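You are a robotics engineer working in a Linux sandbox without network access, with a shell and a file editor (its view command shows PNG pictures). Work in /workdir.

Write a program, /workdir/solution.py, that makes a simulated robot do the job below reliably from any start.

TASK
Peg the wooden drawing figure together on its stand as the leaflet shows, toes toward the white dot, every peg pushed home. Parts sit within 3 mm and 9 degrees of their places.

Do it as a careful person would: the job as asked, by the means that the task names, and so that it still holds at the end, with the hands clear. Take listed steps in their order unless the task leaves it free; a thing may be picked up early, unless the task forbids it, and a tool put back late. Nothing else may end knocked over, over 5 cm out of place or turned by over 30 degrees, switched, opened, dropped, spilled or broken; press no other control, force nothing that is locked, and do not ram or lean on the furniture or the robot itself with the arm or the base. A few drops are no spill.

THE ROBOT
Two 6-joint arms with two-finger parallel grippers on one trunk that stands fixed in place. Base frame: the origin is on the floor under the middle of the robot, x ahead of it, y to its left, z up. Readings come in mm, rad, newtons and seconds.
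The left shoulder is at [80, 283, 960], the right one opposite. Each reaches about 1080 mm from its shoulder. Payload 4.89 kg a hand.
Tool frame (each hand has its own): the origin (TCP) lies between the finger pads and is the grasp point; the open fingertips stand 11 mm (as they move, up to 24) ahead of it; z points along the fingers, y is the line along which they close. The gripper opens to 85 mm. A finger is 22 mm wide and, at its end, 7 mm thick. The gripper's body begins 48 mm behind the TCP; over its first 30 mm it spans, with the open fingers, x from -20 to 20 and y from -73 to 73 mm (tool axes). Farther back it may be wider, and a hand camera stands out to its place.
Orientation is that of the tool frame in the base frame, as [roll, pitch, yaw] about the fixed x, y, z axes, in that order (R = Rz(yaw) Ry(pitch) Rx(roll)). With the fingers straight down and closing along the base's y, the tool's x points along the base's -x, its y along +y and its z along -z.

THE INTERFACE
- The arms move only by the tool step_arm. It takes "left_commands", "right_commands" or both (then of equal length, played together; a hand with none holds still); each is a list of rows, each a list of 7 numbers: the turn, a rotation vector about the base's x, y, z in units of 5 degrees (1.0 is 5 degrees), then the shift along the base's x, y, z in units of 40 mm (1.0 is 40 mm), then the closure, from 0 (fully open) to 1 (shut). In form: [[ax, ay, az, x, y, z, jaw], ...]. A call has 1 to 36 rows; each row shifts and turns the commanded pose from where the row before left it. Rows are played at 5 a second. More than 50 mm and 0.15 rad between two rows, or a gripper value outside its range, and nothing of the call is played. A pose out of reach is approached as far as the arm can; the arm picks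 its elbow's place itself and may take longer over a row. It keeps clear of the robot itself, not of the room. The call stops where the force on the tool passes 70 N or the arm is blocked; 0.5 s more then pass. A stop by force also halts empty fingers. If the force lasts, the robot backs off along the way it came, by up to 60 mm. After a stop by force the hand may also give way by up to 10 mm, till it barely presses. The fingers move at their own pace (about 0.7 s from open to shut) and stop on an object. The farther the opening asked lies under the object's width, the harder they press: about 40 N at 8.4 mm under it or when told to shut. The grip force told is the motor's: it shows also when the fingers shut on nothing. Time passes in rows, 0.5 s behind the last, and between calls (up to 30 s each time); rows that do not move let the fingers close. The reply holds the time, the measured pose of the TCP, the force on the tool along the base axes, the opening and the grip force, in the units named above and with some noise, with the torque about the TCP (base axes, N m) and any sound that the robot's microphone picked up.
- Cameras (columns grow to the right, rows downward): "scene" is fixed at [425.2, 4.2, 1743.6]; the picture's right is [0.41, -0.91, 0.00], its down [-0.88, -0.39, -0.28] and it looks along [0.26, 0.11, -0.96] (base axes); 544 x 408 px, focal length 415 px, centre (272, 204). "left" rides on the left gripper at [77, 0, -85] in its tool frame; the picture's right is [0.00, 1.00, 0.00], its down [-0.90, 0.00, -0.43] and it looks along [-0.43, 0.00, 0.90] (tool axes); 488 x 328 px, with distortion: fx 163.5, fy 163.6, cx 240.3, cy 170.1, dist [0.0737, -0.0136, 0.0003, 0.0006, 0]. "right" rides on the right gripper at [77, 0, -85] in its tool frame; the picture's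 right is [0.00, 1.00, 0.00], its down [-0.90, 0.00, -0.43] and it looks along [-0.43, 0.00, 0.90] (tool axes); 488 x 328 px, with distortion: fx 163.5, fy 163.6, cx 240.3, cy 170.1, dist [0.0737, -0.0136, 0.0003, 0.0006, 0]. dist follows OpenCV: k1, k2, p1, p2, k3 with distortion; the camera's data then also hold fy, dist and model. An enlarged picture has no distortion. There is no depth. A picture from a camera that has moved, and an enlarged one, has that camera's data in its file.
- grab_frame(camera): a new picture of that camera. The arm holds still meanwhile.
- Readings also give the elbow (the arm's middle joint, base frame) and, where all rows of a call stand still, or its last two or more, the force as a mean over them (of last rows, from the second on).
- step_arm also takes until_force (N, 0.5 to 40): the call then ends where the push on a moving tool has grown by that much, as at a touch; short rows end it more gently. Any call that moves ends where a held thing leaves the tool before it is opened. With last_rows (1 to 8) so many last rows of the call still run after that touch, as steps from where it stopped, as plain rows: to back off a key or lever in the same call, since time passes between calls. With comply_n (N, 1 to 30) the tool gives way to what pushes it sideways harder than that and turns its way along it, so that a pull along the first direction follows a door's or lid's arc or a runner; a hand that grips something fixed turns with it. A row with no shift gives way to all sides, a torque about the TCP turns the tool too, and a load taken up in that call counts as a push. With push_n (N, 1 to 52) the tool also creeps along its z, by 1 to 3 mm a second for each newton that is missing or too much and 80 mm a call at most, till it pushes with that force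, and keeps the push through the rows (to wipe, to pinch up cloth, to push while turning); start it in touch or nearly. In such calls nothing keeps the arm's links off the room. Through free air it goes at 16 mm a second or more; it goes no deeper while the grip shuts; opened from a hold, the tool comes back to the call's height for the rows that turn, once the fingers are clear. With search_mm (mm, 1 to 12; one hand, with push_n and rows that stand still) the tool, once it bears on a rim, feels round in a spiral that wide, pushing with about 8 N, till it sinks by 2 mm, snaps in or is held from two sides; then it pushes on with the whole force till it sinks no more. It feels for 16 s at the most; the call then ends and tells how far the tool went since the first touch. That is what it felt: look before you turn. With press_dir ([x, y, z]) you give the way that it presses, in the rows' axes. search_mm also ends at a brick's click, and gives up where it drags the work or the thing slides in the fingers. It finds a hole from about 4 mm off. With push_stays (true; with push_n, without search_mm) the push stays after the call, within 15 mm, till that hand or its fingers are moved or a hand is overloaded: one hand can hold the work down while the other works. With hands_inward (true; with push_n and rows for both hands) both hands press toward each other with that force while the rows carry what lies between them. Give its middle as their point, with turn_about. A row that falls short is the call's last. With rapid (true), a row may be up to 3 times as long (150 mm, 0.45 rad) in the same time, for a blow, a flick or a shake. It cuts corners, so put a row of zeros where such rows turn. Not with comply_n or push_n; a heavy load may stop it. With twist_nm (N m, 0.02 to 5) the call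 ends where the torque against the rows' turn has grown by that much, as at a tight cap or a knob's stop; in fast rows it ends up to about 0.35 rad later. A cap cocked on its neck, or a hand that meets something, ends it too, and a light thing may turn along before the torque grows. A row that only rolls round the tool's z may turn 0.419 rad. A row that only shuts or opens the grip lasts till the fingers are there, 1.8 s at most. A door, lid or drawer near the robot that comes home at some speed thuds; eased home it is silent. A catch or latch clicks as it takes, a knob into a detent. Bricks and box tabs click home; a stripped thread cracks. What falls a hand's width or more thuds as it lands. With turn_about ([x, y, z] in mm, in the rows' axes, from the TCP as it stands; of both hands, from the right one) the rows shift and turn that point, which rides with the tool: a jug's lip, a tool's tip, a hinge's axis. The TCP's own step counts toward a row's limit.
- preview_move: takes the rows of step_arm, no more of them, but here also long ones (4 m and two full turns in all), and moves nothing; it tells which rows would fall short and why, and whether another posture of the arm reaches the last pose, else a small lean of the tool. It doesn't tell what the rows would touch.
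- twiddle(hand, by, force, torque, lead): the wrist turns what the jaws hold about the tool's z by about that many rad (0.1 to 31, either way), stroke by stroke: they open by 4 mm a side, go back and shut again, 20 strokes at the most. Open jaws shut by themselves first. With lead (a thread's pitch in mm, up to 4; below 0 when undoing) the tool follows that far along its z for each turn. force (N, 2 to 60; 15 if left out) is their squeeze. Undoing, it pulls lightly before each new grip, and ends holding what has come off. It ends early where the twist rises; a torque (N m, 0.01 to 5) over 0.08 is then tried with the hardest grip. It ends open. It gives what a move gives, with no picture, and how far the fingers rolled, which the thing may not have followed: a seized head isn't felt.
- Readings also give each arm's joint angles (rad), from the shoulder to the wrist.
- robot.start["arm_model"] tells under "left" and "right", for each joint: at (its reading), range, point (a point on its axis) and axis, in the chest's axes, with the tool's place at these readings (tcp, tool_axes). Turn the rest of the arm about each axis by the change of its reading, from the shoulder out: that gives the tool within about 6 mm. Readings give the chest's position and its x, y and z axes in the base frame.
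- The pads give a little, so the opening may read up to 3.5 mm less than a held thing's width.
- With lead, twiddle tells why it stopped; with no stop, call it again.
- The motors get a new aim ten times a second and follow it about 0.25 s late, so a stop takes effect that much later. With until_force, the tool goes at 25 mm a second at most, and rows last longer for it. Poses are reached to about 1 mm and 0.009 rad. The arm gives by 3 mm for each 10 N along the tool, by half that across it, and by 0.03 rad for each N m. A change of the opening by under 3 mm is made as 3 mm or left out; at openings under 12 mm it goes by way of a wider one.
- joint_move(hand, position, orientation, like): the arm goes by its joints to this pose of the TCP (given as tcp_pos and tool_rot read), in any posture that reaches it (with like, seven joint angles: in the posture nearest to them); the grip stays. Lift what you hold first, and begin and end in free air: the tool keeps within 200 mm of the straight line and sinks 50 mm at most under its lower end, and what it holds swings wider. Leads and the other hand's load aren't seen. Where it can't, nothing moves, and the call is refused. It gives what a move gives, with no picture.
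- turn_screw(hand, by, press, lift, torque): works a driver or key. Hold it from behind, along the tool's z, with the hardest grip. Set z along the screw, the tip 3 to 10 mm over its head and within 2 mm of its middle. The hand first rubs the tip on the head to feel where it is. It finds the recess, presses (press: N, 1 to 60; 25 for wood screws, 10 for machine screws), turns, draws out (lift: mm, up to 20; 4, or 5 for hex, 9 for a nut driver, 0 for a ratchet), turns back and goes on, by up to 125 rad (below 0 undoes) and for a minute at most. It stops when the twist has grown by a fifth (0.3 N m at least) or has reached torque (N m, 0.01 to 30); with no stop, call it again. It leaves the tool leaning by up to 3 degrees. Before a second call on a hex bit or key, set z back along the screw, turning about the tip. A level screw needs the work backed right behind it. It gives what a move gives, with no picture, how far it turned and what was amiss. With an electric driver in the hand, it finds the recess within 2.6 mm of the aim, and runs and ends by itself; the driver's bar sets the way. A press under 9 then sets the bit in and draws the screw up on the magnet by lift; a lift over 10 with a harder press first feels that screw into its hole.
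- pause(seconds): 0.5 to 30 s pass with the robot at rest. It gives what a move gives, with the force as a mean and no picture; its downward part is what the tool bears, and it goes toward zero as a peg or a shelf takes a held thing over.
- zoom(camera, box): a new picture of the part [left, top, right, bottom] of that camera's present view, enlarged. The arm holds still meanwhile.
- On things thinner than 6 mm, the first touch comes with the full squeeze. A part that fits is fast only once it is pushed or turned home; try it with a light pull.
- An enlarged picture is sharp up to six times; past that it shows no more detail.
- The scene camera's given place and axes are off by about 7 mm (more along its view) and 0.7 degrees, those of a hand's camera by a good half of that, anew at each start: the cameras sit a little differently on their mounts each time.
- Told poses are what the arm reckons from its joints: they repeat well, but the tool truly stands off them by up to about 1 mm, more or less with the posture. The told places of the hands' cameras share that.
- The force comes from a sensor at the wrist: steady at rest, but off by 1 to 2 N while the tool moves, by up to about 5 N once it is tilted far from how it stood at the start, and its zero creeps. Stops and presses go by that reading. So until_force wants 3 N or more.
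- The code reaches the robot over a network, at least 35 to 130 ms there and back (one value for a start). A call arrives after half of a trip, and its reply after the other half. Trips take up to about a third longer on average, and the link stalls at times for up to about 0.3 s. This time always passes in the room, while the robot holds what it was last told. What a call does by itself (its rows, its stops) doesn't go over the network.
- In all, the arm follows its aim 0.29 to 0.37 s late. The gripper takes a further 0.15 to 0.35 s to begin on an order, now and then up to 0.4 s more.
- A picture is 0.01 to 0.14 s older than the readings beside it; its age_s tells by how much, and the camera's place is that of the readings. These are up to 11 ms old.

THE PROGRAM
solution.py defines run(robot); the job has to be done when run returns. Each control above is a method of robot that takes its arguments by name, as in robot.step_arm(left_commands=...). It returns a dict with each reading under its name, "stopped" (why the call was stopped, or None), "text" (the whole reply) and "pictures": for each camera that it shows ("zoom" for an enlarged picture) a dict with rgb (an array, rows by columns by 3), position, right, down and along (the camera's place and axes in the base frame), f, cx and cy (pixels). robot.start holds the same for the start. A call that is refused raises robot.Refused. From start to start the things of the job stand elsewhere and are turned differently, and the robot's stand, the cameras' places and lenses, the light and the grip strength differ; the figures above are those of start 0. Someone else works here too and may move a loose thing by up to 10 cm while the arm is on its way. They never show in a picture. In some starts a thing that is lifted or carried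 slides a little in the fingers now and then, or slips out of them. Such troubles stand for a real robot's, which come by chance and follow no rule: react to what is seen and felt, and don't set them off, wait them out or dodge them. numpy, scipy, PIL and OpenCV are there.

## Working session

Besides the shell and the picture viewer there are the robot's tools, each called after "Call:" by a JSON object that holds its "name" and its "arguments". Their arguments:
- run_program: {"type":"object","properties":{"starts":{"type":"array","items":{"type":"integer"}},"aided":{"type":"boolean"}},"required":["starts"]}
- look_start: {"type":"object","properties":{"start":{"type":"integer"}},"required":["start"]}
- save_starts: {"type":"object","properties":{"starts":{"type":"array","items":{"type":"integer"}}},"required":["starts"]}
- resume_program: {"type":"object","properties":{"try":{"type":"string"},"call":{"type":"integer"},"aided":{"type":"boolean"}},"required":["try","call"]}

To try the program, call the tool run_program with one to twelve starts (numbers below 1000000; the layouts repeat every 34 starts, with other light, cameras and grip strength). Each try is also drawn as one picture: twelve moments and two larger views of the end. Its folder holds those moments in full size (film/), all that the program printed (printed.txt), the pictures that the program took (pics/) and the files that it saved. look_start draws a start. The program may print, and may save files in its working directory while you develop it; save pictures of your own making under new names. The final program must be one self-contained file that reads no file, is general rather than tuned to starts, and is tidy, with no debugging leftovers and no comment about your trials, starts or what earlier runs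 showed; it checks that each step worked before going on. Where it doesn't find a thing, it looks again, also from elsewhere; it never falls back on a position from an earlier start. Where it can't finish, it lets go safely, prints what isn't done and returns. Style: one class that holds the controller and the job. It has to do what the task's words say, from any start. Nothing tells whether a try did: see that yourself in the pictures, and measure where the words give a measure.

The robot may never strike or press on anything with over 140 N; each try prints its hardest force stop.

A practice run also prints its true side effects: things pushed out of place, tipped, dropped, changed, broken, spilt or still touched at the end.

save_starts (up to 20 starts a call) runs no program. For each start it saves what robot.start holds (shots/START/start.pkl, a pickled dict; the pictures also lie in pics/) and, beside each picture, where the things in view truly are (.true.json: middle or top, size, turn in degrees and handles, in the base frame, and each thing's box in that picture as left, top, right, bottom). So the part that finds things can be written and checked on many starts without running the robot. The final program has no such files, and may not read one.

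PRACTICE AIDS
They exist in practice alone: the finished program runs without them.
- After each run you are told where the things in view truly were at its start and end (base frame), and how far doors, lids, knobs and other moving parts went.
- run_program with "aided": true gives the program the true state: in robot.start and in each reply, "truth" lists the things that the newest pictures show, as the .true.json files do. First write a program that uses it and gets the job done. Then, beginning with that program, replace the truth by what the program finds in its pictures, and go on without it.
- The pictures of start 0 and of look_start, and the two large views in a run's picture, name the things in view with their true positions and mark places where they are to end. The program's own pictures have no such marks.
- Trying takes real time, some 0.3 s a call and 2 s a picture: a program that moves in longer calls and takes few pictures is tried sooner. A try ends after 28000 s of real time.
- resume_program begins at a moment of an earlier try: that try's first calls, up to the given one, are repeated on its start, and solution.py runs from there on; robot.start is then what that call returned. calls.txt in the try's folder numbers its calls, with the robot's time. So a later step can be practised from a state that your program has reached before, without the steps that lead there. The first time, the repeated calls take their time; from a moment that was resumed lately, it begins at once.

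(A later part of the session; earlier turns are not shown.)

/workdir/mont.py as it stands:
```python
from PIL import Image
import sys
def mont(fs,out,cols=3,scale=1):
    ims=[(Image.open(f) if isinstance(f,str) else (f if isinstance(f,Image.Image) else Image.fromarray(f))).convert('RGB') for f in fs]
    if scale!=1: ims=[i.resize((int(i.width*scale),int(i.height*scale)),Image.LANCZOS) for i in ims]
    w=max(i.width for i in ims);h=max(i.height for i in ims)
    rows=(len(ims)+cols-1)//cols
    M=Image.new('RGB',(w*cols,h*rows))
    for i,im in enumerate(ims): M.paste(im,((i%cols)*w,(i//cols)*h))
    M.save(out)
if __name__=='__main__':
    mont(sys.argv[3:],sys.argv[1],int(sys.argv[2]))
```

```bash
cd /workdir; cut -c1-200 runs/017_start1/log.txt
```

```text
174 t194 GRIP foot at[612 -169 753] t0>0 l0/w33/d6/x0=1.9
179 t205   look 0.93 [-0.6 -0.2 0.1 -0.1 -0.3 -0.3]
194 t227   held 0.89 [0.3 -1.0 0.9 -0.4 -0.2 -0.5] gap 33.6
205 t240   sight [-0.0 1.4 -0.5 0.9 -0.0 17.6] [112 136 84 112] [104 114 190 262]
215 t247   depth [-0.4 -0.1 0.2 -0.9 -0.2 -0.9] stopped in row 9 (left hand): the force on the tool changed by as much as was asked; the commanded pose now lies on the row's line, as far along as the 
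223 t254   seat [-0.9 1.2 -0.9 -0.2 -0.1 0.5] 0.87
223 t254 GRIP foot at[739 260 753] t0>0 l0/w33/d6/x-0=2.0
231 t275   look 0.91 [-0.5 0.1 0.2 0.1 -0.2 -0.2]
245 t292   held 0.87 [0.7 0.6 -0.5 0.6 -0.6 -0.7] gap 33.6
257 t306   sight [-0.2 -1.5 1.1 0.3 0.0 18.1] [112 139 113 149] [73 75 180 275]
268 t312   depth [0.1 -0.4 0.5 0.3 0.0 9.2] stopped in row 6 (left hand): the force on the tool changed by as much as was asked; the commanded pose now lies on the row's line, as far along as the tool
279 t320   sight [0.8 0.7 -0.5 0.1 0.1 16.4] [117 138 113 155] [69 75 188 257]
290 t327   depth [-0.4 -0.1 -0.2 0.4 -0.1 0.1] None 0.04 [0.0 0.5 2.9]
299 t333   seat [-0.7 -0.2 0.3 0.5 -0.3 0.1] 0.94
299 t333 GRIP shin at[690 363 778] t0>1 l0/w16/d17/x-0=0.8
307 t349   look 0.93 [0.0 0.0 0.1 0.2 -0.1 -0.2]
322 t368   held 0.83 [1.6 0.9 -0.1 -0.0 -0.1 -0.3] gap 15.5
331 t376   sight [-0.4 0.1 -0.1 -0.8 -0.4 17.3] [57 67 45 51] [118 131 101 122]
342 t383   depth [-0.6 -0.0 0.1 -0.5 -0.2 -0.1] None -0.14 [0.3 0.5 2.1]
351 t389   seat [0.8 -0.4 -0.3 -0.6 0.2 0.5] 0.9
351 t389 GRIP shin at[879 -263 778] t0>0 r0/w16/d10/x0=1.0
358 t405   look 0.94 [0.1 0.0 0.0 -0.1 -0.3 -0.2]
370 t425   held 0.82 [0.6 -0.4 -0.1 0.1 0.3 0.3] gap 15.3
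381 t434   sight [-0.0 0.3 -0.4 0.9 -0.2 17.0] [82 91 59 67] [101 108 78 111]
392 t442   depth [0.3 -0.2 -0.2 0.3 0.2 0.2] None 0.61 [-0.8 -0.8 2.7]
401 t448   seat [1.1 0.8 -0.6 0.2 0.0 0.3] 0.89
401 t448 GRIP thigh at[754 -382 740] t85>0 r75/w21/d5/x2=2.1
408 t464   look 0.92 [-0.0 0.5 0.0 -0.2 0.0 0.2]
422 t484   held 0.85 [0.1 0.0 0.1 1.8 -0.2 0.1] gap 20.4
433 t492   sight [0.0 -1.7 -0.2 2.2 1.1 17.2] [71 86 124 141] [114 122 119 141]
444 t500   depth [0.3 0.0 -0.4 -0.1 0.1 -0.1] stopped in row 9 (right hand): the force on the tool changed by as much as was asked; the commanded pose now lies on the row's line, as far along as the t
453 t507   seat [-0.1 -0.2 -0.7 -0.1 0.0 -0.1] 0.96
453 t507 GRIP thigh at[630 392 748] t85>0 l75/w21/d5/x2=2.1
461 t522   look 0.97 [0.0 0.2 -0.0 0.1 -0.4 -0.0]
473 t540   held 0.70 [-0.5 1.0 0.2 -1.2 -0.8 0.6] gap 20.4
484 t549   sight [0.4 -0.9 -0.2 1.2 0.3 16.6] [62 92 138 147] [111 125 128 143]
495 t557   depth [0.7 0.3 -0.4 0.3 -0.7 -0.1] stopped in row 9 (left hand): the force on the tool changed by as much as was asked; the commanded pose now lies on the row's line, as far along as the to
504 t563   seat [0.2 0.2 -0.2 0.2 -0.5 -0.4] 0.93
504 t563 GRIP pelvis at[823 155 760] t0>0 l0/w29/d11/x-0=1.3
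512 t578   look 0.96 [0.1 0.1 -0.1 -0.9 -0.1 -0.5]
525 t600   held 0.86 [-0.6 -0.8 0.0 0.4 0.1 -0.2] gap 28.4
540 t620   sight [0.0 0.6 -4.0 0.1 -0.6 17.8] [63 93 54 62] [119 122 244 250]
549 t626   depth [0.5 -0.5 -2.3 0.2 0.6 0.0] stopped in row 9 (left hand): the force on the tool changed by as much as was asked; the commanded pose now lies on the row's line, as far along as the too
558 t633   seat [-0.1 -0.8 -0.4 0.5 0.3 0.0] 0.94
558 t633 GRIP waist at[914 -300 757] t0>0 r0/w23/d5/x-0=1.6
566 t652   look 0.95 [0.2 -0.2 0.0 -0.1 0.3 0.1]
581 t673   held 0.88 [0.1 -0.1 0.0 0.2 -0.2 0.4] gap 21.1
591 t687   sight [0.1 -0.3 0.6 -0.5 0.3 17.1] [59 64 33 47] [109 109 129 145]
602 t696   depth [0.1 -0.5 0.5 0.1 0.1 0.2] stopped in row 10 (right hand): the force on the tool changed by as much as was asked; the commanded pose now lies on the row's line, as far along as the to
610 t702   seat [0.0 -0.5 0.6 0.0 0.1 0.1] 0.92
610 t702 GRIP chest at[880 -107 776] t0>0 l45/w29/d19/x1=1.2
619 t722   look 0.95 [0.3 -0.6 -0.0 0.6 0.5 -0.5]
633 t740   held 0.90 [-0.7 1.3 -4.0 0.2 0.4 -0.6] gap 28.8
642 t749   sight [-0.4 0.4 0.3 -1.2 0.3 18.3] [128 160 148 182] [0 0 77 79]
648 t752   sight [-0.2 0.4 0.5 -1.2 0.2 18.3] [132 161 148 182 67 94] [0 0 77 79 82 90]
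653 t755   sight [-0.1 0.5 0.7 -1.2 0.2 18.2] [131 161 147 181 67 93 68 94] [0 0 76 79 83 90 83 90]
663 t762   depth [0.5 -0.3 0.1 0.4 -0.2 -0.1] None 0.14 [-2.7 -0.3 2.9]
663 t762   square -2.01
673 t769   seat [0.4 -0.4 -1.2 -0.1 -0.1 0.0] 0.85
673 t769 GRIP neck at[897 125 754] t0>0 l0/w13/d5/x0=1.6
681 t790   look 0.90 [-0.0 0.2 -0.0 0.4 -0.1 0.2]
694 t809   held 0.87 [-0.2 0.2 0.0 -0.2 -0.0 0.0] gap 12.7
705 t818   sight [-0.2 0.3 -0.3 0.4 0.3 16.7] [47 54 41 52] [159 205 201 261]
715 t826   depth [-0.3 0.3 -0.4 -0.1 -0.0 -0.1] stopped in row 9 (left hand): the force on the tool changed by as much as was asked; the commanded pose now lies on the row's line, as far along as the 
724 t832   seat [-0.1 0.5 -0.4 0.0 -0.1 0.0] 0.68
724 t832 GRIP head at[883 19 764] t0>0 l15/w26/d11/x-0=1.0
730 t846   look 0.95 [0.2 -0.2 0.0 0.2 0.2 -0.4]
745 t865   held 0.87 [0.9 0.5 -0.0 0.4 0.0 -0.5] gap 24.8
758 t881   sight [0.3 -0.3 0.2 -0.1 0.3 17.7] [72 77 55 65] [11 18 56 64]
763 t883   sight [0.2 -0.4 0.3 -0.1 0.3 17.8] [70 77 56 65 57 65] [11 17 54 62 56 64]
772 t896   sight [0.3 -0.7 0.6 -0.1 0.3 17.8] [71 77 56 65 56 65 44 47] [11 20 59 68 61 69 48 58]
783 t904   depth [-0.2 0.4 0.1 0.1 -0.1 -0.6] None -0.09 [-1.4 0.8 3.9]
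792 t911   seat [-0.5 -0.0 -0.0 -0.1 -0.3 0.0] 0.92
792 t911 GRIP beret at[829 279 754] t0>0 l0/w35/d5/x-0=1.4
800 t928   look 0.86 [0.1 -0.0 0.0 0.2 -0.3 -0.3]
815 t948   held 0.53 [0.0 0.4 0.0 0.3 -0.5 0.4] gap 34.4
826 t958   sight [-1.0 0.6 -0.0 -0.7 -0.1 15.9] [44 91 22 73] [40 48 94 102]
831 t962   sight [-3.9 -4.5 0.3 -0.4 -0.6 17.2] [33 92 40 74 38 74] [40 49 94 102 93 102]
840 t980   sight [-3.7 -4.9 0.4 -0.3 -0.7 17.2] [33 91 40 74 40 73 14 81] [40 49 94 102 94 102 95 102]
851 t991   depth [1.1 2.1 -0.1 0.2 -0.6 7.2] stopped in row 7 (left hand): the force on the tool changed by as much as was asked; the commanded pose now lies on the row's line, as far along as the too
865 t1013   sight [2.6 8.4 0.3 1.2 2.0 15.6] [53 89 19 72] [43 51 96 103]
870 t1017   sight [3.1 8.3 0.1 1.1 1.9 15.7] [53 89 22 72 21 71] [43 51 97 103 97 103]
878 t1034   sight [3.3 8.2 -0.1 1.0 1.9 15.7] [55 89 21 71 20 71 15 82] [43 51 97 104 98 104 96 103]
878 t1034 SETBACK the beret and its hole cannot be made out
889 t1062   held 0.79 [-0.3 -0.3 0.2 -0.4 0.2 0.4] gap 34.4
898 t1077 GRIP beret at[809 62 750] t38>0 l0/w35/d5/x-7=2.0
903 t1084   look 0.94 [0.9 0.1 -0.1 -0.2 0.2 -0.0]
916 t1104   held 0.54 [0.5 0.4 -0.0 0.3 -0.2 0.2] gap 34.4
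927 t1115   sight [-2.0 -1.5 0.3 -1.3 1.2 18.7] [32 94 30 58] [45 54 86 96]
932 t1119   sight [-3.4 -3.7 0.4 -1.2 1.1 18.3] [26 94 34 62 34 62] [45 53 84 96 84 96]
938 t1125   sight [-2.7 -4.6 0.3 -1.2 0.8 18.2] [21 93 33 60 34 61 60 98] [45 53 84 96 84 96 94 102]
949 t1137   depth [0.2 1.0 -0.2 -0.1 -0.4 5.1] stopped in row 8 (left hand): the force on the tool changed by as much as was asked; the commanded pose now lies on the row's line, as far along as the t
957 t1141   depth [-0.2 -0.2 0.3 0.5 -0.8 1.6] stopped in row 5 (left hand): the force on the tool changed by as much as was asked; the commanded pose now lies on the row's line, as far along as the t
965 t1145   depth [0.1 0.0 -0.2 0.0 -0.6 1.6] stopped in row 3 (left hand): the force on the tool changed by as much as was asked; the commanded pose now lies on the row's line, as far along as the to
976 t1158   sight [0.9 4.5 0.4 -1.0 1.1 18.4] [39 89 16 53] [45 51 78 94]
983 t1171   sight [1.2 -1.1 0.1 -0.7 0.9 17.2] [32 92 18 54 57 97] [43 48 78 93 96 103]
988 t1176   sight [1.3 -1.1 0.0 -0.6 0.9 17.2] [33 92 18 54 56 97 53 97] [43 48 76 93 96 103 95 103]
999 t1188   depth [-0.0 -0.1 0.0 0.6 -0.7 1.7] stopped in row 10 (left hand): the force on the tool changed by as much as was asked; the commanded pose now lies on the row's line, as far along as the 
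1007 t1192   depth [0.1 0.1 0.1 0.6 -0.7 1.7] stopped in row 3 (left hand): the force on the tool changed by as much as was asked; the commanded pose now lies on the row's line, as far along as the to
1015 t1196   depth [-0.0 0.0 0.1 -0.0 -0.4 1.7] stopped in row 3 (left hand): the force on the tool changed by as much as was asked; the commanded pose now lies on the row's line, as far along as the 
1026 t1209   sight [-2.7 2.3 0.6 0.3 0.3 17.6] [43 92 19 54] [44 50 79 94]
1033 t1219   sight [-1.2 0.4 0.6 0.2 0.1 17.5] [39 92 19 53 50 96] [43 49 80 94 96 103]
1042 t1228   depth [-0.2 0.1 -0.0 1.0 -1.0 1.7] stopped in row 9 (left hand): the force on the tool changed by as much as was asked; the commanded pose now lies on the row's line, as far along as the 
1050 t1232   depth [-0.1 0.0 -0.0 0.3 -0.7 1.6] stopped in row 3 (left hand): the force on the tool changed by as much as was asked; the commanded pose now lies on the row's line, as far along as the 
1058 t1236   depth [0.1 -0.7 -0.0 0.2 -0.6 1.5] stopped in row 3 (left hand): the force on the tool changed by as much as was asked; the commanded pose now lies on the row's line, as far along as the 
1059 t1240 SETBACK the beret does not go into its hole
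1068 t1255   held 0.80 [0.3 -0.5 -0.1 0.6 -0.1 -0.7] gap 34.4
1078 t1271 GRIP beret at[829 71 750] t39>1 l30/w35/d5/x0=1.7
1083 t1278   look 0.96 [0.0 0.1 -0.0 1.1 -0.2 0.3]
1097 t1299   held 0.77 [-0.1 -0.4 -0.0 -0.1 0.4 -0.1] gap 34.4
1108 t1308   sight [0.8 7.9 -0.1 -0.8 -1.2 18.3] [76 91 55 95] [0 0 92 102]
1115 t1314   sight [1.1 7.0 -0.1 -1.7 -1.1 18.4] [74 91 55 96 17 54] [0 0 91 100 93 98]
1126 t1322   depth [-0.3 -0.5 0.3 -1.7 0.7 7.6] stopped in row 6 (left hand): the force on the tool changed by as much as was asked; the commanded pose now lies on the row's line, as far along as the 
1137 t1331   sight [2.9 -1.4 0.3 -0.4 0.3 16.9] [69 91 23 53] [0 0 91 94]
1144 t1341   sight [-1.5 -0.9 -0.4 -0.4 -0.3 16.9] [64 90 12 52 46 107] [0 0 91 93 85 105]
1155 t1352   depth [-0.2 -0.4 -0.5 -1.6 -0.1 7.2] stopped in row 7 (left hand): the force on the tool changed by as much as was asked; the commanded pose now lies on the row's line, as far along as th
1166 t1364   sight [2.2 1.9 -0.0 1.8 0.2 17.2] [75 91 16 51] [0 0 92 95]
1173 t1370   sight [-0.1 0.8 -0.3 1.8 0.1 17.3] [75 91 11 51 50 109] [0 0 92 95 91 107]
1184 t1382   depth [-0.3 -0.1 0.3 0.5 -0.2 10.9] stopped in row 4 (left hand): the force on the tool changed by as much as was asked; the commanded pose now lies on the row's line, as far along as the
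1185 t1384 SETBACK the beret does not go into its hole
1194 t1396   held 0.88 [0.1 -1.7 0.1 -0.9 0.1 -0.4] gap 34.4
1204 t1412 GRIP beret at[885 50 754] t0>0 l15/w35/d5/x0=1.5
1209 t1419   look 0.96 [0.1 0.2 0.0 0.0 0.0 -0.2]
1224 t1439   held 0.57 [-0.0 0.8 0.1 0.5 -0.5 -0.2] gap 34.4
1238 t1460   sight [1.0 0.9 0.3 -0.4 1.0 17.0] [57 92 21 58] [17 26 97 103]
1243 t1465   sight [1.2 0.8 0.2 -0.3 1.1 16.9] [56 93 21 57 20 58] [17 26 97 103 98 103]
1250 t1480   sight [1.4 0.5 0.2 -0.4 1.1 16.9] [57 93 21 58 20 58 23 50] [17 26 101 107 102 107 90 96]
1261 t1493   depth [-0.0 0.8 0.1 -0.6 0.8 1.1] stopped in row 9 (left hand): the force on the tool changed by as much as was asked; the commanded pose now lies on the row's line, as far along as the t
1269 t1497   depth [-0.1 0.6 0.2 -0.8 0.9 1.4] stopped in row 2 (left hand): the force on the tool changed by as much as was asked; the commanded pose now lies on the row's line, as far along as the t
1277 t1501   depth [0.5 0.8 0.3 -1.0 0.9 1.9] stopped in row 2 (left hand): the force on the tool changed by as much as was asked; the commanded pose now lies on the row's line, as far along as the to
1290 t1518   sight [-1.2 -0.4 -0.0 0.6 -0.7 15.7] [62 91 24 73] [18 31 89 104]
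1294 t1523   sight [2.1 -5.6 0.1 0.8 -0.4 17.1] [40 89 36 71 38 71] [18 31 94 108 92 108]
1304 t1534   depth [-0.9 1.5 0.0 0.3 0.4 7.0] stopped in row 7 (left hand): the force on the tool changed by as much as was asked; the commanded pose now lies on the row's line, as far along as the to
1313 t1541   sight [0.2 -1.6 -0.0 0.7 -0.4 17.4] [39 89 40 68] [13 23 86 104]
1323 t1550   depth [-0.8 0.8 -0.1 1.1 0.6 7.1] stopped in row 8 (left hand): the force on the tool changed by as much as was asked; the commanded pose now lies on the row's line, as far along as the t
1324 t1553 SETBACK the beret does not go into its hole
1336 t1576   held 0.51 [0.6 7.3 -0.3 -1.8 -0.0 -2.0] gap 34.0
1340 t1580   held 0.42 [0.1 0.6 -0.1 0.5 0.2 -0.4] gap 34.0
1350 t1597 GRIP beret at[868 58 752] t32>0 l30/w35/d5/x0=1.6
1355 t1604   look 0.95 [0.0 -0.4 -0.0 -0.6 -0.3 -0.8]
1370 t1626   held 0.76 [-0.0 -1.7 -0.0 0.1 -0.2 0.4] gap 34.9
1379 t1633   sight [1.9 2.7 0.4 -1.1 -1.0 17.5] [76 90 55 93] [0 0 81 96]
1386 t1639   sight [2.2 2.6 0.6 -1.1 -0.9 17.5] [76 90 55 93 12 46] [0 0 80 96 90 94]
1397 t1646   depth [0.0 -0.3 0.0 -0.0 -0.1 10.9] stopped in row 5 (left hand): the force on the tool changed by as much as was asked; the commanded pose now lies on the row's line, as far along as the
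1408 t1653   sight [3.0 -2.0 0.3 -0.1 0.1 17.0] [71 88 25 49] [0 0 91 94]
1415 t1661   sight [-1.9 -0.3 0.2 -0.1 -0.7 16.9] [72 87 11 47 49 107] [0 0 91 94 85 104]
1424 t1670   depth [-0.2 -1.0 -0.1 -2.0 -0.1 7.3] stopped in row 7 (left hand): the force on the tool changed by as much as was asked; the commanded pose now lies on the row's line, as far along as th
1435 t1678   sight [-0.2 1.8 -0.0 0.5 -0.6 17.3] [71 90 64 109] [0 0 92 108]
1442 t1686   sight [-0.2 1.7 -0.0 0.4 -0.6 17.3] [71 90 63 109 10 46] [0 0 94 111 92 95]
1452 t1697   depth [0.1 -0.6 0.2 -2.5 0.2 7.9] stopped in row 6 (left hand): the force on the tool changed by as much as was asked; the commanded pose now lies on the row's line, as far along as the t
1453 t1700 SETBACK the beret does not go into its hole
1462 t1712   held 0.91 [-0.0 -2.2 -0.1 -0.1 0.2 0.0] gap 34.9
1472 t1728 GRIP beret at[876 11 754] t0>0 l15/w35/d5/x-0=1.5
1476 t1736   look 0.04 [0.0 0.0 0.0 0.1 0.1 -0.1]
1476 t1736 SETBACK the beret is not where it was
```

```bash
cd /workdir && wc -l dev/p[1-9]_*.py dev/exp.py dev/debug.py && cat dev/p1_geometry.py
```

```text
   280 dev/p1_geometry.py
   158 dev/p2_arm.py
   287 dev/p3_vision.py
   251 dev/p4_survey.py
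   397 dev/p5_robot.py
   124 dev/p6_plan.py
   369 dev/p7_job.py
    44 dev/exp.py
    47 dev/debug.py
  1957 total
"""Pegs the wooden drawing figure together on its stand. Lengths are in mm, angles in rad."""
import functools
import itertools
from types import SimpleNamespace

import cv2
import numpy as np
from scipy import ndimage
from scipy.spatial import ConvexHull, cKDTree
from scipy.spatial.transform import Rotation

X, Y, Z = np.eye(3)
ORIGIN = np.zeros(3)
rad = np.radians


# ---------------------------------------------------------------- poses (4 x 4 matrices)

def norm(v):
    return np.sqrt(np.einsum("...i,...i", v, v))


def cross(a, b):
    return a[..., [1, 2, 0]] * b[..., [2, 0, 1]] - a[..., [2, 0, 1]] * b[..., [1, 2, 0]]


def unit(v):
    v = np.asarray(v, float)
    return v / np.maximum(norm(v), 1e-12)[..., None]


def frame(axes=np.eye(3), origin=(0, 0, 0)):
    axes, origin = np.asarray(axes, float), np.asarray(origin, float)
    T = np.zeros(np.broadcast_shapes(axes.shape[:-2], origin.shape[:-1]) + (4, 4))
    T[..., :3, :3], T[..., :3, 3], T[..., 3, 3] = axes, origin, 1
    return T


def shift(v):
    return frame(origin=v)


def spin(rotvec):
    rotvec = np.array(rotvec, float)
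    return frame(Rotation.from_rotvec(rotvec.reshape(-1, 3)).as_matrix().reshape(rotvec.shape + (3,)))


def inv(T):
    return np.linalg.inv(T)


def apply(T, points):
    """Points (m, 3) under one pose or many: (..., m, 3)."""
    return points @ np.swapaxes(T[..., :3, :3], -1, -2) + T[..., None, :3, 3]


def point(T, p):
    return T[..., :3, :3] @ np.asarray(p, float) + T[..., :3, 3]


def turn_between(A, B):
    """The rotation vector, in base axes, that turns pose A into pose B."""
    return Rotation.from_matrix(B[..., :3, :3] @ np.swapaxes(A[..., :3, :3], -1, -2)).as_rotvec()


def nudged(T, twist, centre):
    """Pose T turned by twist[:3] about the point centre and shifted by twist[3:]."""
    return shift(centre + twist[..., 3:]) @ spin(twist[..., :3]) @ shift(-centre) @ T


def swing(a, b):
    """The least turn that takes direction a to direction b."""
    axis = cross(a, b)
    angle = np.arctan2(norm(axis), a @ b)
    return spin(angle * unit(axis if norm(axis) > 1e-9 else cross(a, np.array([0.6, 0.8, 0.1]))))


def angle_between(a, b):
    return np.arccos(np.clip((unit(a) * unit(b)).sum(-1), -1, 1))


def bearing(azimuth, elevation=0.0):
    azimuth, elevation = np.broadcast_arrays(azimuth, elevation)
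    return np.stack([np.cos(azimuth) * np.cos(elevation), np.sin(azimuth) * np.cos(elevation),
                     np.sin(elevation)], -1)


def grid(*axes):
    return np.stack(np.meshgrid(*axes, indexing="ij"), -1).reshape(-1, len(axes)).astype(float)


def among(item, items):
    return any(item is one for one in items)


def thinned(points, cell):
    return points[np.unique(np.floor(points / cell).astype(int), axis=0, return_index=True)[1]]


# ---------------------------------------------------------------- the kit

LIGHT, BROWN, RED, MAHOGANY, WHITE, DARK = range(6)
PEG = 10.0                      # length of every peg
HIP = 12.5                      # half the distance between the legs
STAND_HEIGHT, BOARD_HEIGHT, RACK_HEIGHT = 20.0, 8.0, 12.0
BOARD = np.array([165.0, 380.0])                # half the size of the felt board
RACK_PLACES = grid((-89, 6, 101), (-235, 235), [RACK_HEIGHT])       # on the board
SHOULDERS = [shift([29.1 * s, 0, 38.4]) @ spin(rad(34) * s * Y) @ shift(7.2 * Z) for s in (-1, 1)]
CIRCLE = bearing(np.arange(32) * np.pi / 16)


def loft(*rings):
    """Points on level ellipses, each given as (height, radius) or (height, half x, half y)."""
    return np.concatenate([CIRCLE * [ring[1], ring[-1], 0] + ring[0] * Z for ring in rings])


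def ball(height, radius, low, high):
    """A ball on the z axis, cut off flat at the heights low and high."""
    ends = np.arcsin(np.clip((np.array([low, high]) - height) / radius, -0.999, 0.999))
    return loft(*[(height + radius * np.sin(a), radius * np.cos(a)) for a in np.linspace(*ends, 11)])


def rounded(corners, radius):
    return (corners[:, None] + radius * unit(grid(*[(-1, -0.4, 0.4, 1)] * 3))).reshape(-1, 3)


def solid(points, paint=LIGHT):
    """A convex piece of a thing."""
    hull = ConvexHull(points)
    points = points[hull.vertices]
    centre = (points.min(0) + points.max(0)) / 2
    return SimpleNamespace(points=points, paint=paint, facing=None, centre=centre,
                           radius=norm(points - centre).max(),
                           planes=np.unique(hull.equations.round(4), axis=0))


def mark(points, facing, paint, owner=0):
    """A flat convex patch on piece number owner; its rim shows from the side it is facing."""
    return SimpleNamespace(points=points, paint=paint, owner=owner,
                           facing=np.broadcast_to(facing, points.shape))


def hole(mouth, owner):
    """The bore of a peg hole, where it begins under the countersink."""
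    return mark(apply(mouth, loft((-1.3, 2.52))), unit(Z - CIRCLE) @ mouth[:3, :3].T, DARK, owner)


def peg(x=0.0):
    return solid(loft((-PEG, 1.65), (1.2 - PEG, 2.55), (0, 2.55)) + x * X)


def depth_in(piece, points):
    return -(points @ piece.planes[:, :3].T + piece.planes[:, 3]).max(-1)


def make_shape(pieces, fold=0, sockets=(), grips=(), cell=2.0):
    """fold: in how many turns about z the thing looks the same (0: round).

    grips: (a point between the pads, the closing direction, a cost), in the thing's own axes.
    """
    solids = [piece for piece in pieces if piece.facing is None]
    corners = np.concatenate([piece.points for piece in solids])
    low, high = corners.min(0), corners.max(0)
    cells = grid(*[np.arange(-n, n + 1) * cell for n in np.ceil((high - low) / 2 / cell)]) + (low + high) / 2
    depths = np.stack([depth_in(piece, cells) for piece in solids])
    inside, nearest = depths.max(0) > 0, depths.argmax(0)
    skin = [thinned(corners, cell)]
    for k, piece in enumerate(solids):
        near = cells[(nearest == k) & (np.abs(depths[k]) < cell / 2)]
        plane = piece.planes[(near @ piece.planes[:, :3].T + piece.planes[:, 3]).argmax(1)]
        skin.append(near - plane[:, :3] * ((near * plane[:, :3]).sum(1) + plane[:, 3])[:, None])
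    around = grid(*[np.arange(a - 8, b + 8, 2.5) for a, b in zip(low, high)])
    apart = cKDTree(np.concatenate(skin)).query(around)[0]
    outside = np.max([depth_in(piece, around) for piece in solids], 0) < 0
    paints = np.array([piece.paint for piece in solids])[nearest[inside]]
    centre = cells[inside].mean(0)
    hull = ConvexHull(corners)
    return SimpleNamespace(
        pieces=pieces, fold=fold, sockets=list(sockets), grips=list(grips), centre=centre,
        corners=corners[hull.vertices], skin=np.concatenate(skin), core=cells[inside], paints=paints,
        halo=around[outside & (apart > 4) & (apart < 7)],
        radius=norm(corners - centre).max(), volume=inside.sum() * cell ** 3,
        turns=spin(np.arange(fold or 24)[:, None] * Z * 2 * np.pi / (fold or 24)),
        rests=resting_ways(hull, centre, fold))


def resting_ways(hull, centre, fold):
    """The directions, in a thing's own axes, that can point up when it lies at rest; lowest first."""
    planes = hull.equations
    heights = -(planes[:, :3] @ centre + planes[:, 3])
    feet = centre + heights[:, None] * planes[:, :3]
    stable = (feet @ planes[:, :3].T + planes[:, 3]).max(1) < 0.005
    ways = []
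    for up in -planes[stable, :3][np.argsort(heights[stable])]:
        if fold == 0:
            up = np.array([0, np.hypot(up[0], up[1]), up[2]])
        elif fold == 2 and up @ [0.3, 1, 0] < 0:
            up = up * [-1, -1, 1]
        if all(angle_between(up, known) > rad(17) for known in ways):
            ways.append(up)
    return ways


def limb(rings, joint, length):
    """A turned limb with a peg below and a ball, given as (height, radius), on top."""
    mouth, belly = shift(length * Z), max(rings, key=lambda ring: ring[1])[0]
    pieces = [solid(loft(*rings)), solid(ball(*joint, rings[-1][0] - 1, length), BROWN), peg(), hole(mouth, 1)]
    return make_shape(pieces, 0, [mouth], [(belly * Z, Y, 0), (0.45 * belly * Z, Y, 1), (joint[0] * Z, Y, 1.5), (belly * Z, Z, 1.5)])


def make_kit():
    def top(height):
        return shift(height * Z)

    def mirrored(rows):
        return np.array([(s * x, y, z) for x, y, z in rows for s in (-1, 1)], float)

    slots = [shift(s * HIP * X) for s in (-1, 1)]
    sole = rounded(mirrored([(x, y, z) for x, y in ((4.3, -5.5), (6.6, 19.2), (1.7, 23.6)) for z in (0, 6.7)]), 2.3)
    sole[:, 2] = np.maximum(sole[:, 2], 0)
    palm = mirrored([(x, y, z) for x, z in ((3.1, 2.1), (5.45, 10.1), (4.6, 18.1), (3.1, 23.9)) for y in (-1.95, 1.95)])
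    return {
        "stand": make_shape(
            [solid(loft((-STAND_HEIGHT, 62), (-3.2, 62), (0, 57.9)), BROWN),
             mark(loft((0.2, 6.05)) + 48 * Y, Z, WHITE),
             *[mark(apply(slot, grid((-4.1, 4.1), (-5.1, 17.1), [0])), Z, DARK) for slot in slots]],
            1, slots, cell=4.0),
        "rack": make_shape([solid(grid((-20, 20), (-105, 105), (-RACK_HEIGHT, 0)), MAHOGANY)], 2, cell=4.0),
        "foot": make_shape(
            [solid(sole), solid(ball(14.45, 7.48, 8, 20), BROWN),
             solid(grid((-3.95, 3.95), (-4.8, 17), (-PEG, 0))), hole(top(20), 1)],
            1, [top(20)], [(9 * Y + 4.5 * Z, Y, 0), (10 * Y + 4.5 * Z, X, 0.6), (14.5 * Z, X, 2), (14.5 * Z, Y, 2), (5 * Z, Z, 2),
                           *[(9 * Y + 4.5 * Z, unit(Y + s * X), 0.7) for s in (-0.09, 0.09)]]),
        "shin": limb([(0, 5.1), (20.3, 7.4), (32.7, 8.1), (43.3, 6.75)], (49.4, 7.4), 55),
        "thigh": limb([(0, 6.35), (26.5, 10.15), (36, 10.4), (42.5, 10.1), (46.6, 7.5)], (52.4, 9.1), 60),
        "pelvis": make_shape(
            [solid(loft((0, 19.3, 12.3), (3.8, 22.7, 14.55), (13.1, 22.2, 14.2), (24, 18.2, 11.65), (28, 14.25, 9.1))),
             peg(-HIP), peg(HIP), hole(top(28), 0)],
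            2, [top(28)], [(8 * Z, Y, 0), (8 * Z, X, 1), (9 * Z, Z, 2)]),
        "waist": make_shape(
            [solid(ball(8.8, 11.45, 0, 18), BROWN), peg(), hole(top(18), 0)],
            0, [top(18)], [(8.8 * Z, Y, 0), (4 * Z, Z, 2), *[(8.8 * Z, unit(Y + s * Z), 1) for s in (-0.5, 0.5)]]),
        "chest": make_shape(
            [solid(loft((0, 13.45, 9), (15, 19.5, 13.1), (33, 21.6, 14.7), (44, 18.6, 12.5))),
             *[solid(apply(mouth, ball(-7.2, 8.45, -16, 0)), BROWN) for mouth in SHOULDERS],
             peg(), hole(top(44), 0), hole(SHOULDERS[0], 1), hole(SHOULDERS[1], 2)],
            2, [top(44), *SHOULDERS],
            [(31 * Z, Y, 0), (15 * Z, X, 1.5), (38.4 * Z, X, 1), (17 * Z, Z, 2)]),
        "neck": make_shape(
            [solid(loft((0, 7.55), (4.3, 5.9))), solid(loft((4.3, 5.9), (14, 6.65))), peg(), hole(top(14), 1)],
            0, [top(14)], [(12 * Z, Y, 0), (5 * Z, Y, 0.3), (2 * Z, Z, 2)]),
        "head": make_shape(
            [solid(loft((0, 5.6), (5, 9.6), (14.9, 12.6), (21.1, 13.1), (27.1, 11.9), (30, 9.1))),
             peg(), hole(top(30), 0)],
            0, [top(30)], [(20 * Z, Y, 0), (10 * Z, Z, 2)]),
        "beret": make_shape(
            [solid(loft((0, 14.8), (2.4, 17.6), (6.7, 17.6), (10.6, 12.3)), RED),
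             solid(loft((10.6, 2.15), (13.1, 1.65)), RED), peg()],
            0, [], [(4.5 * Z, Y, 0)]),
        "upper arm": limb([(0, 5.8), (13.9, 7.65), (24.8, 7.05), (32.7, 5.7)], (38.7, 6.6), 43),
        "forearm": limb([(0, 5.3), (10.5, 6.2), (18, 5.6), (25.1, 4.95)], (30.55, 5.87), 34),
        "hand": make_shape([solid(rounded(palm, 2.15)), peg()], 2, [], [(14 * Z, Y, 0), (11 * Z, X, 1), (8 * Z, Z, 2)]),
    }


KIT = make_kit()
# The leaflet's steps: the part, how many of it, and the part that it is pegged into.
STEPS = [("foot", 2, "stand"), ("shin", 2, "foot"), ("thigh", 2, "shin"), ("pelvis", 1, "thigh"),
         ("waist", 1, "pelvis"), ("chest", 1, "waist"), ("neck", 1, "chest"), ("head", 1, "neck"),
         ("beret", 1, "head"), ("upper arm", 2, "chest"), ("forearm", 2, "upper arm"), ("hand", 2, "forearm")]


def thing(kind, T, shape=None):
    return SimpleNamespace(kind=kind, shape=shape or KIT[kind], T=T)


def middle(body):
    return point(body.T, body.shape.centre)
```

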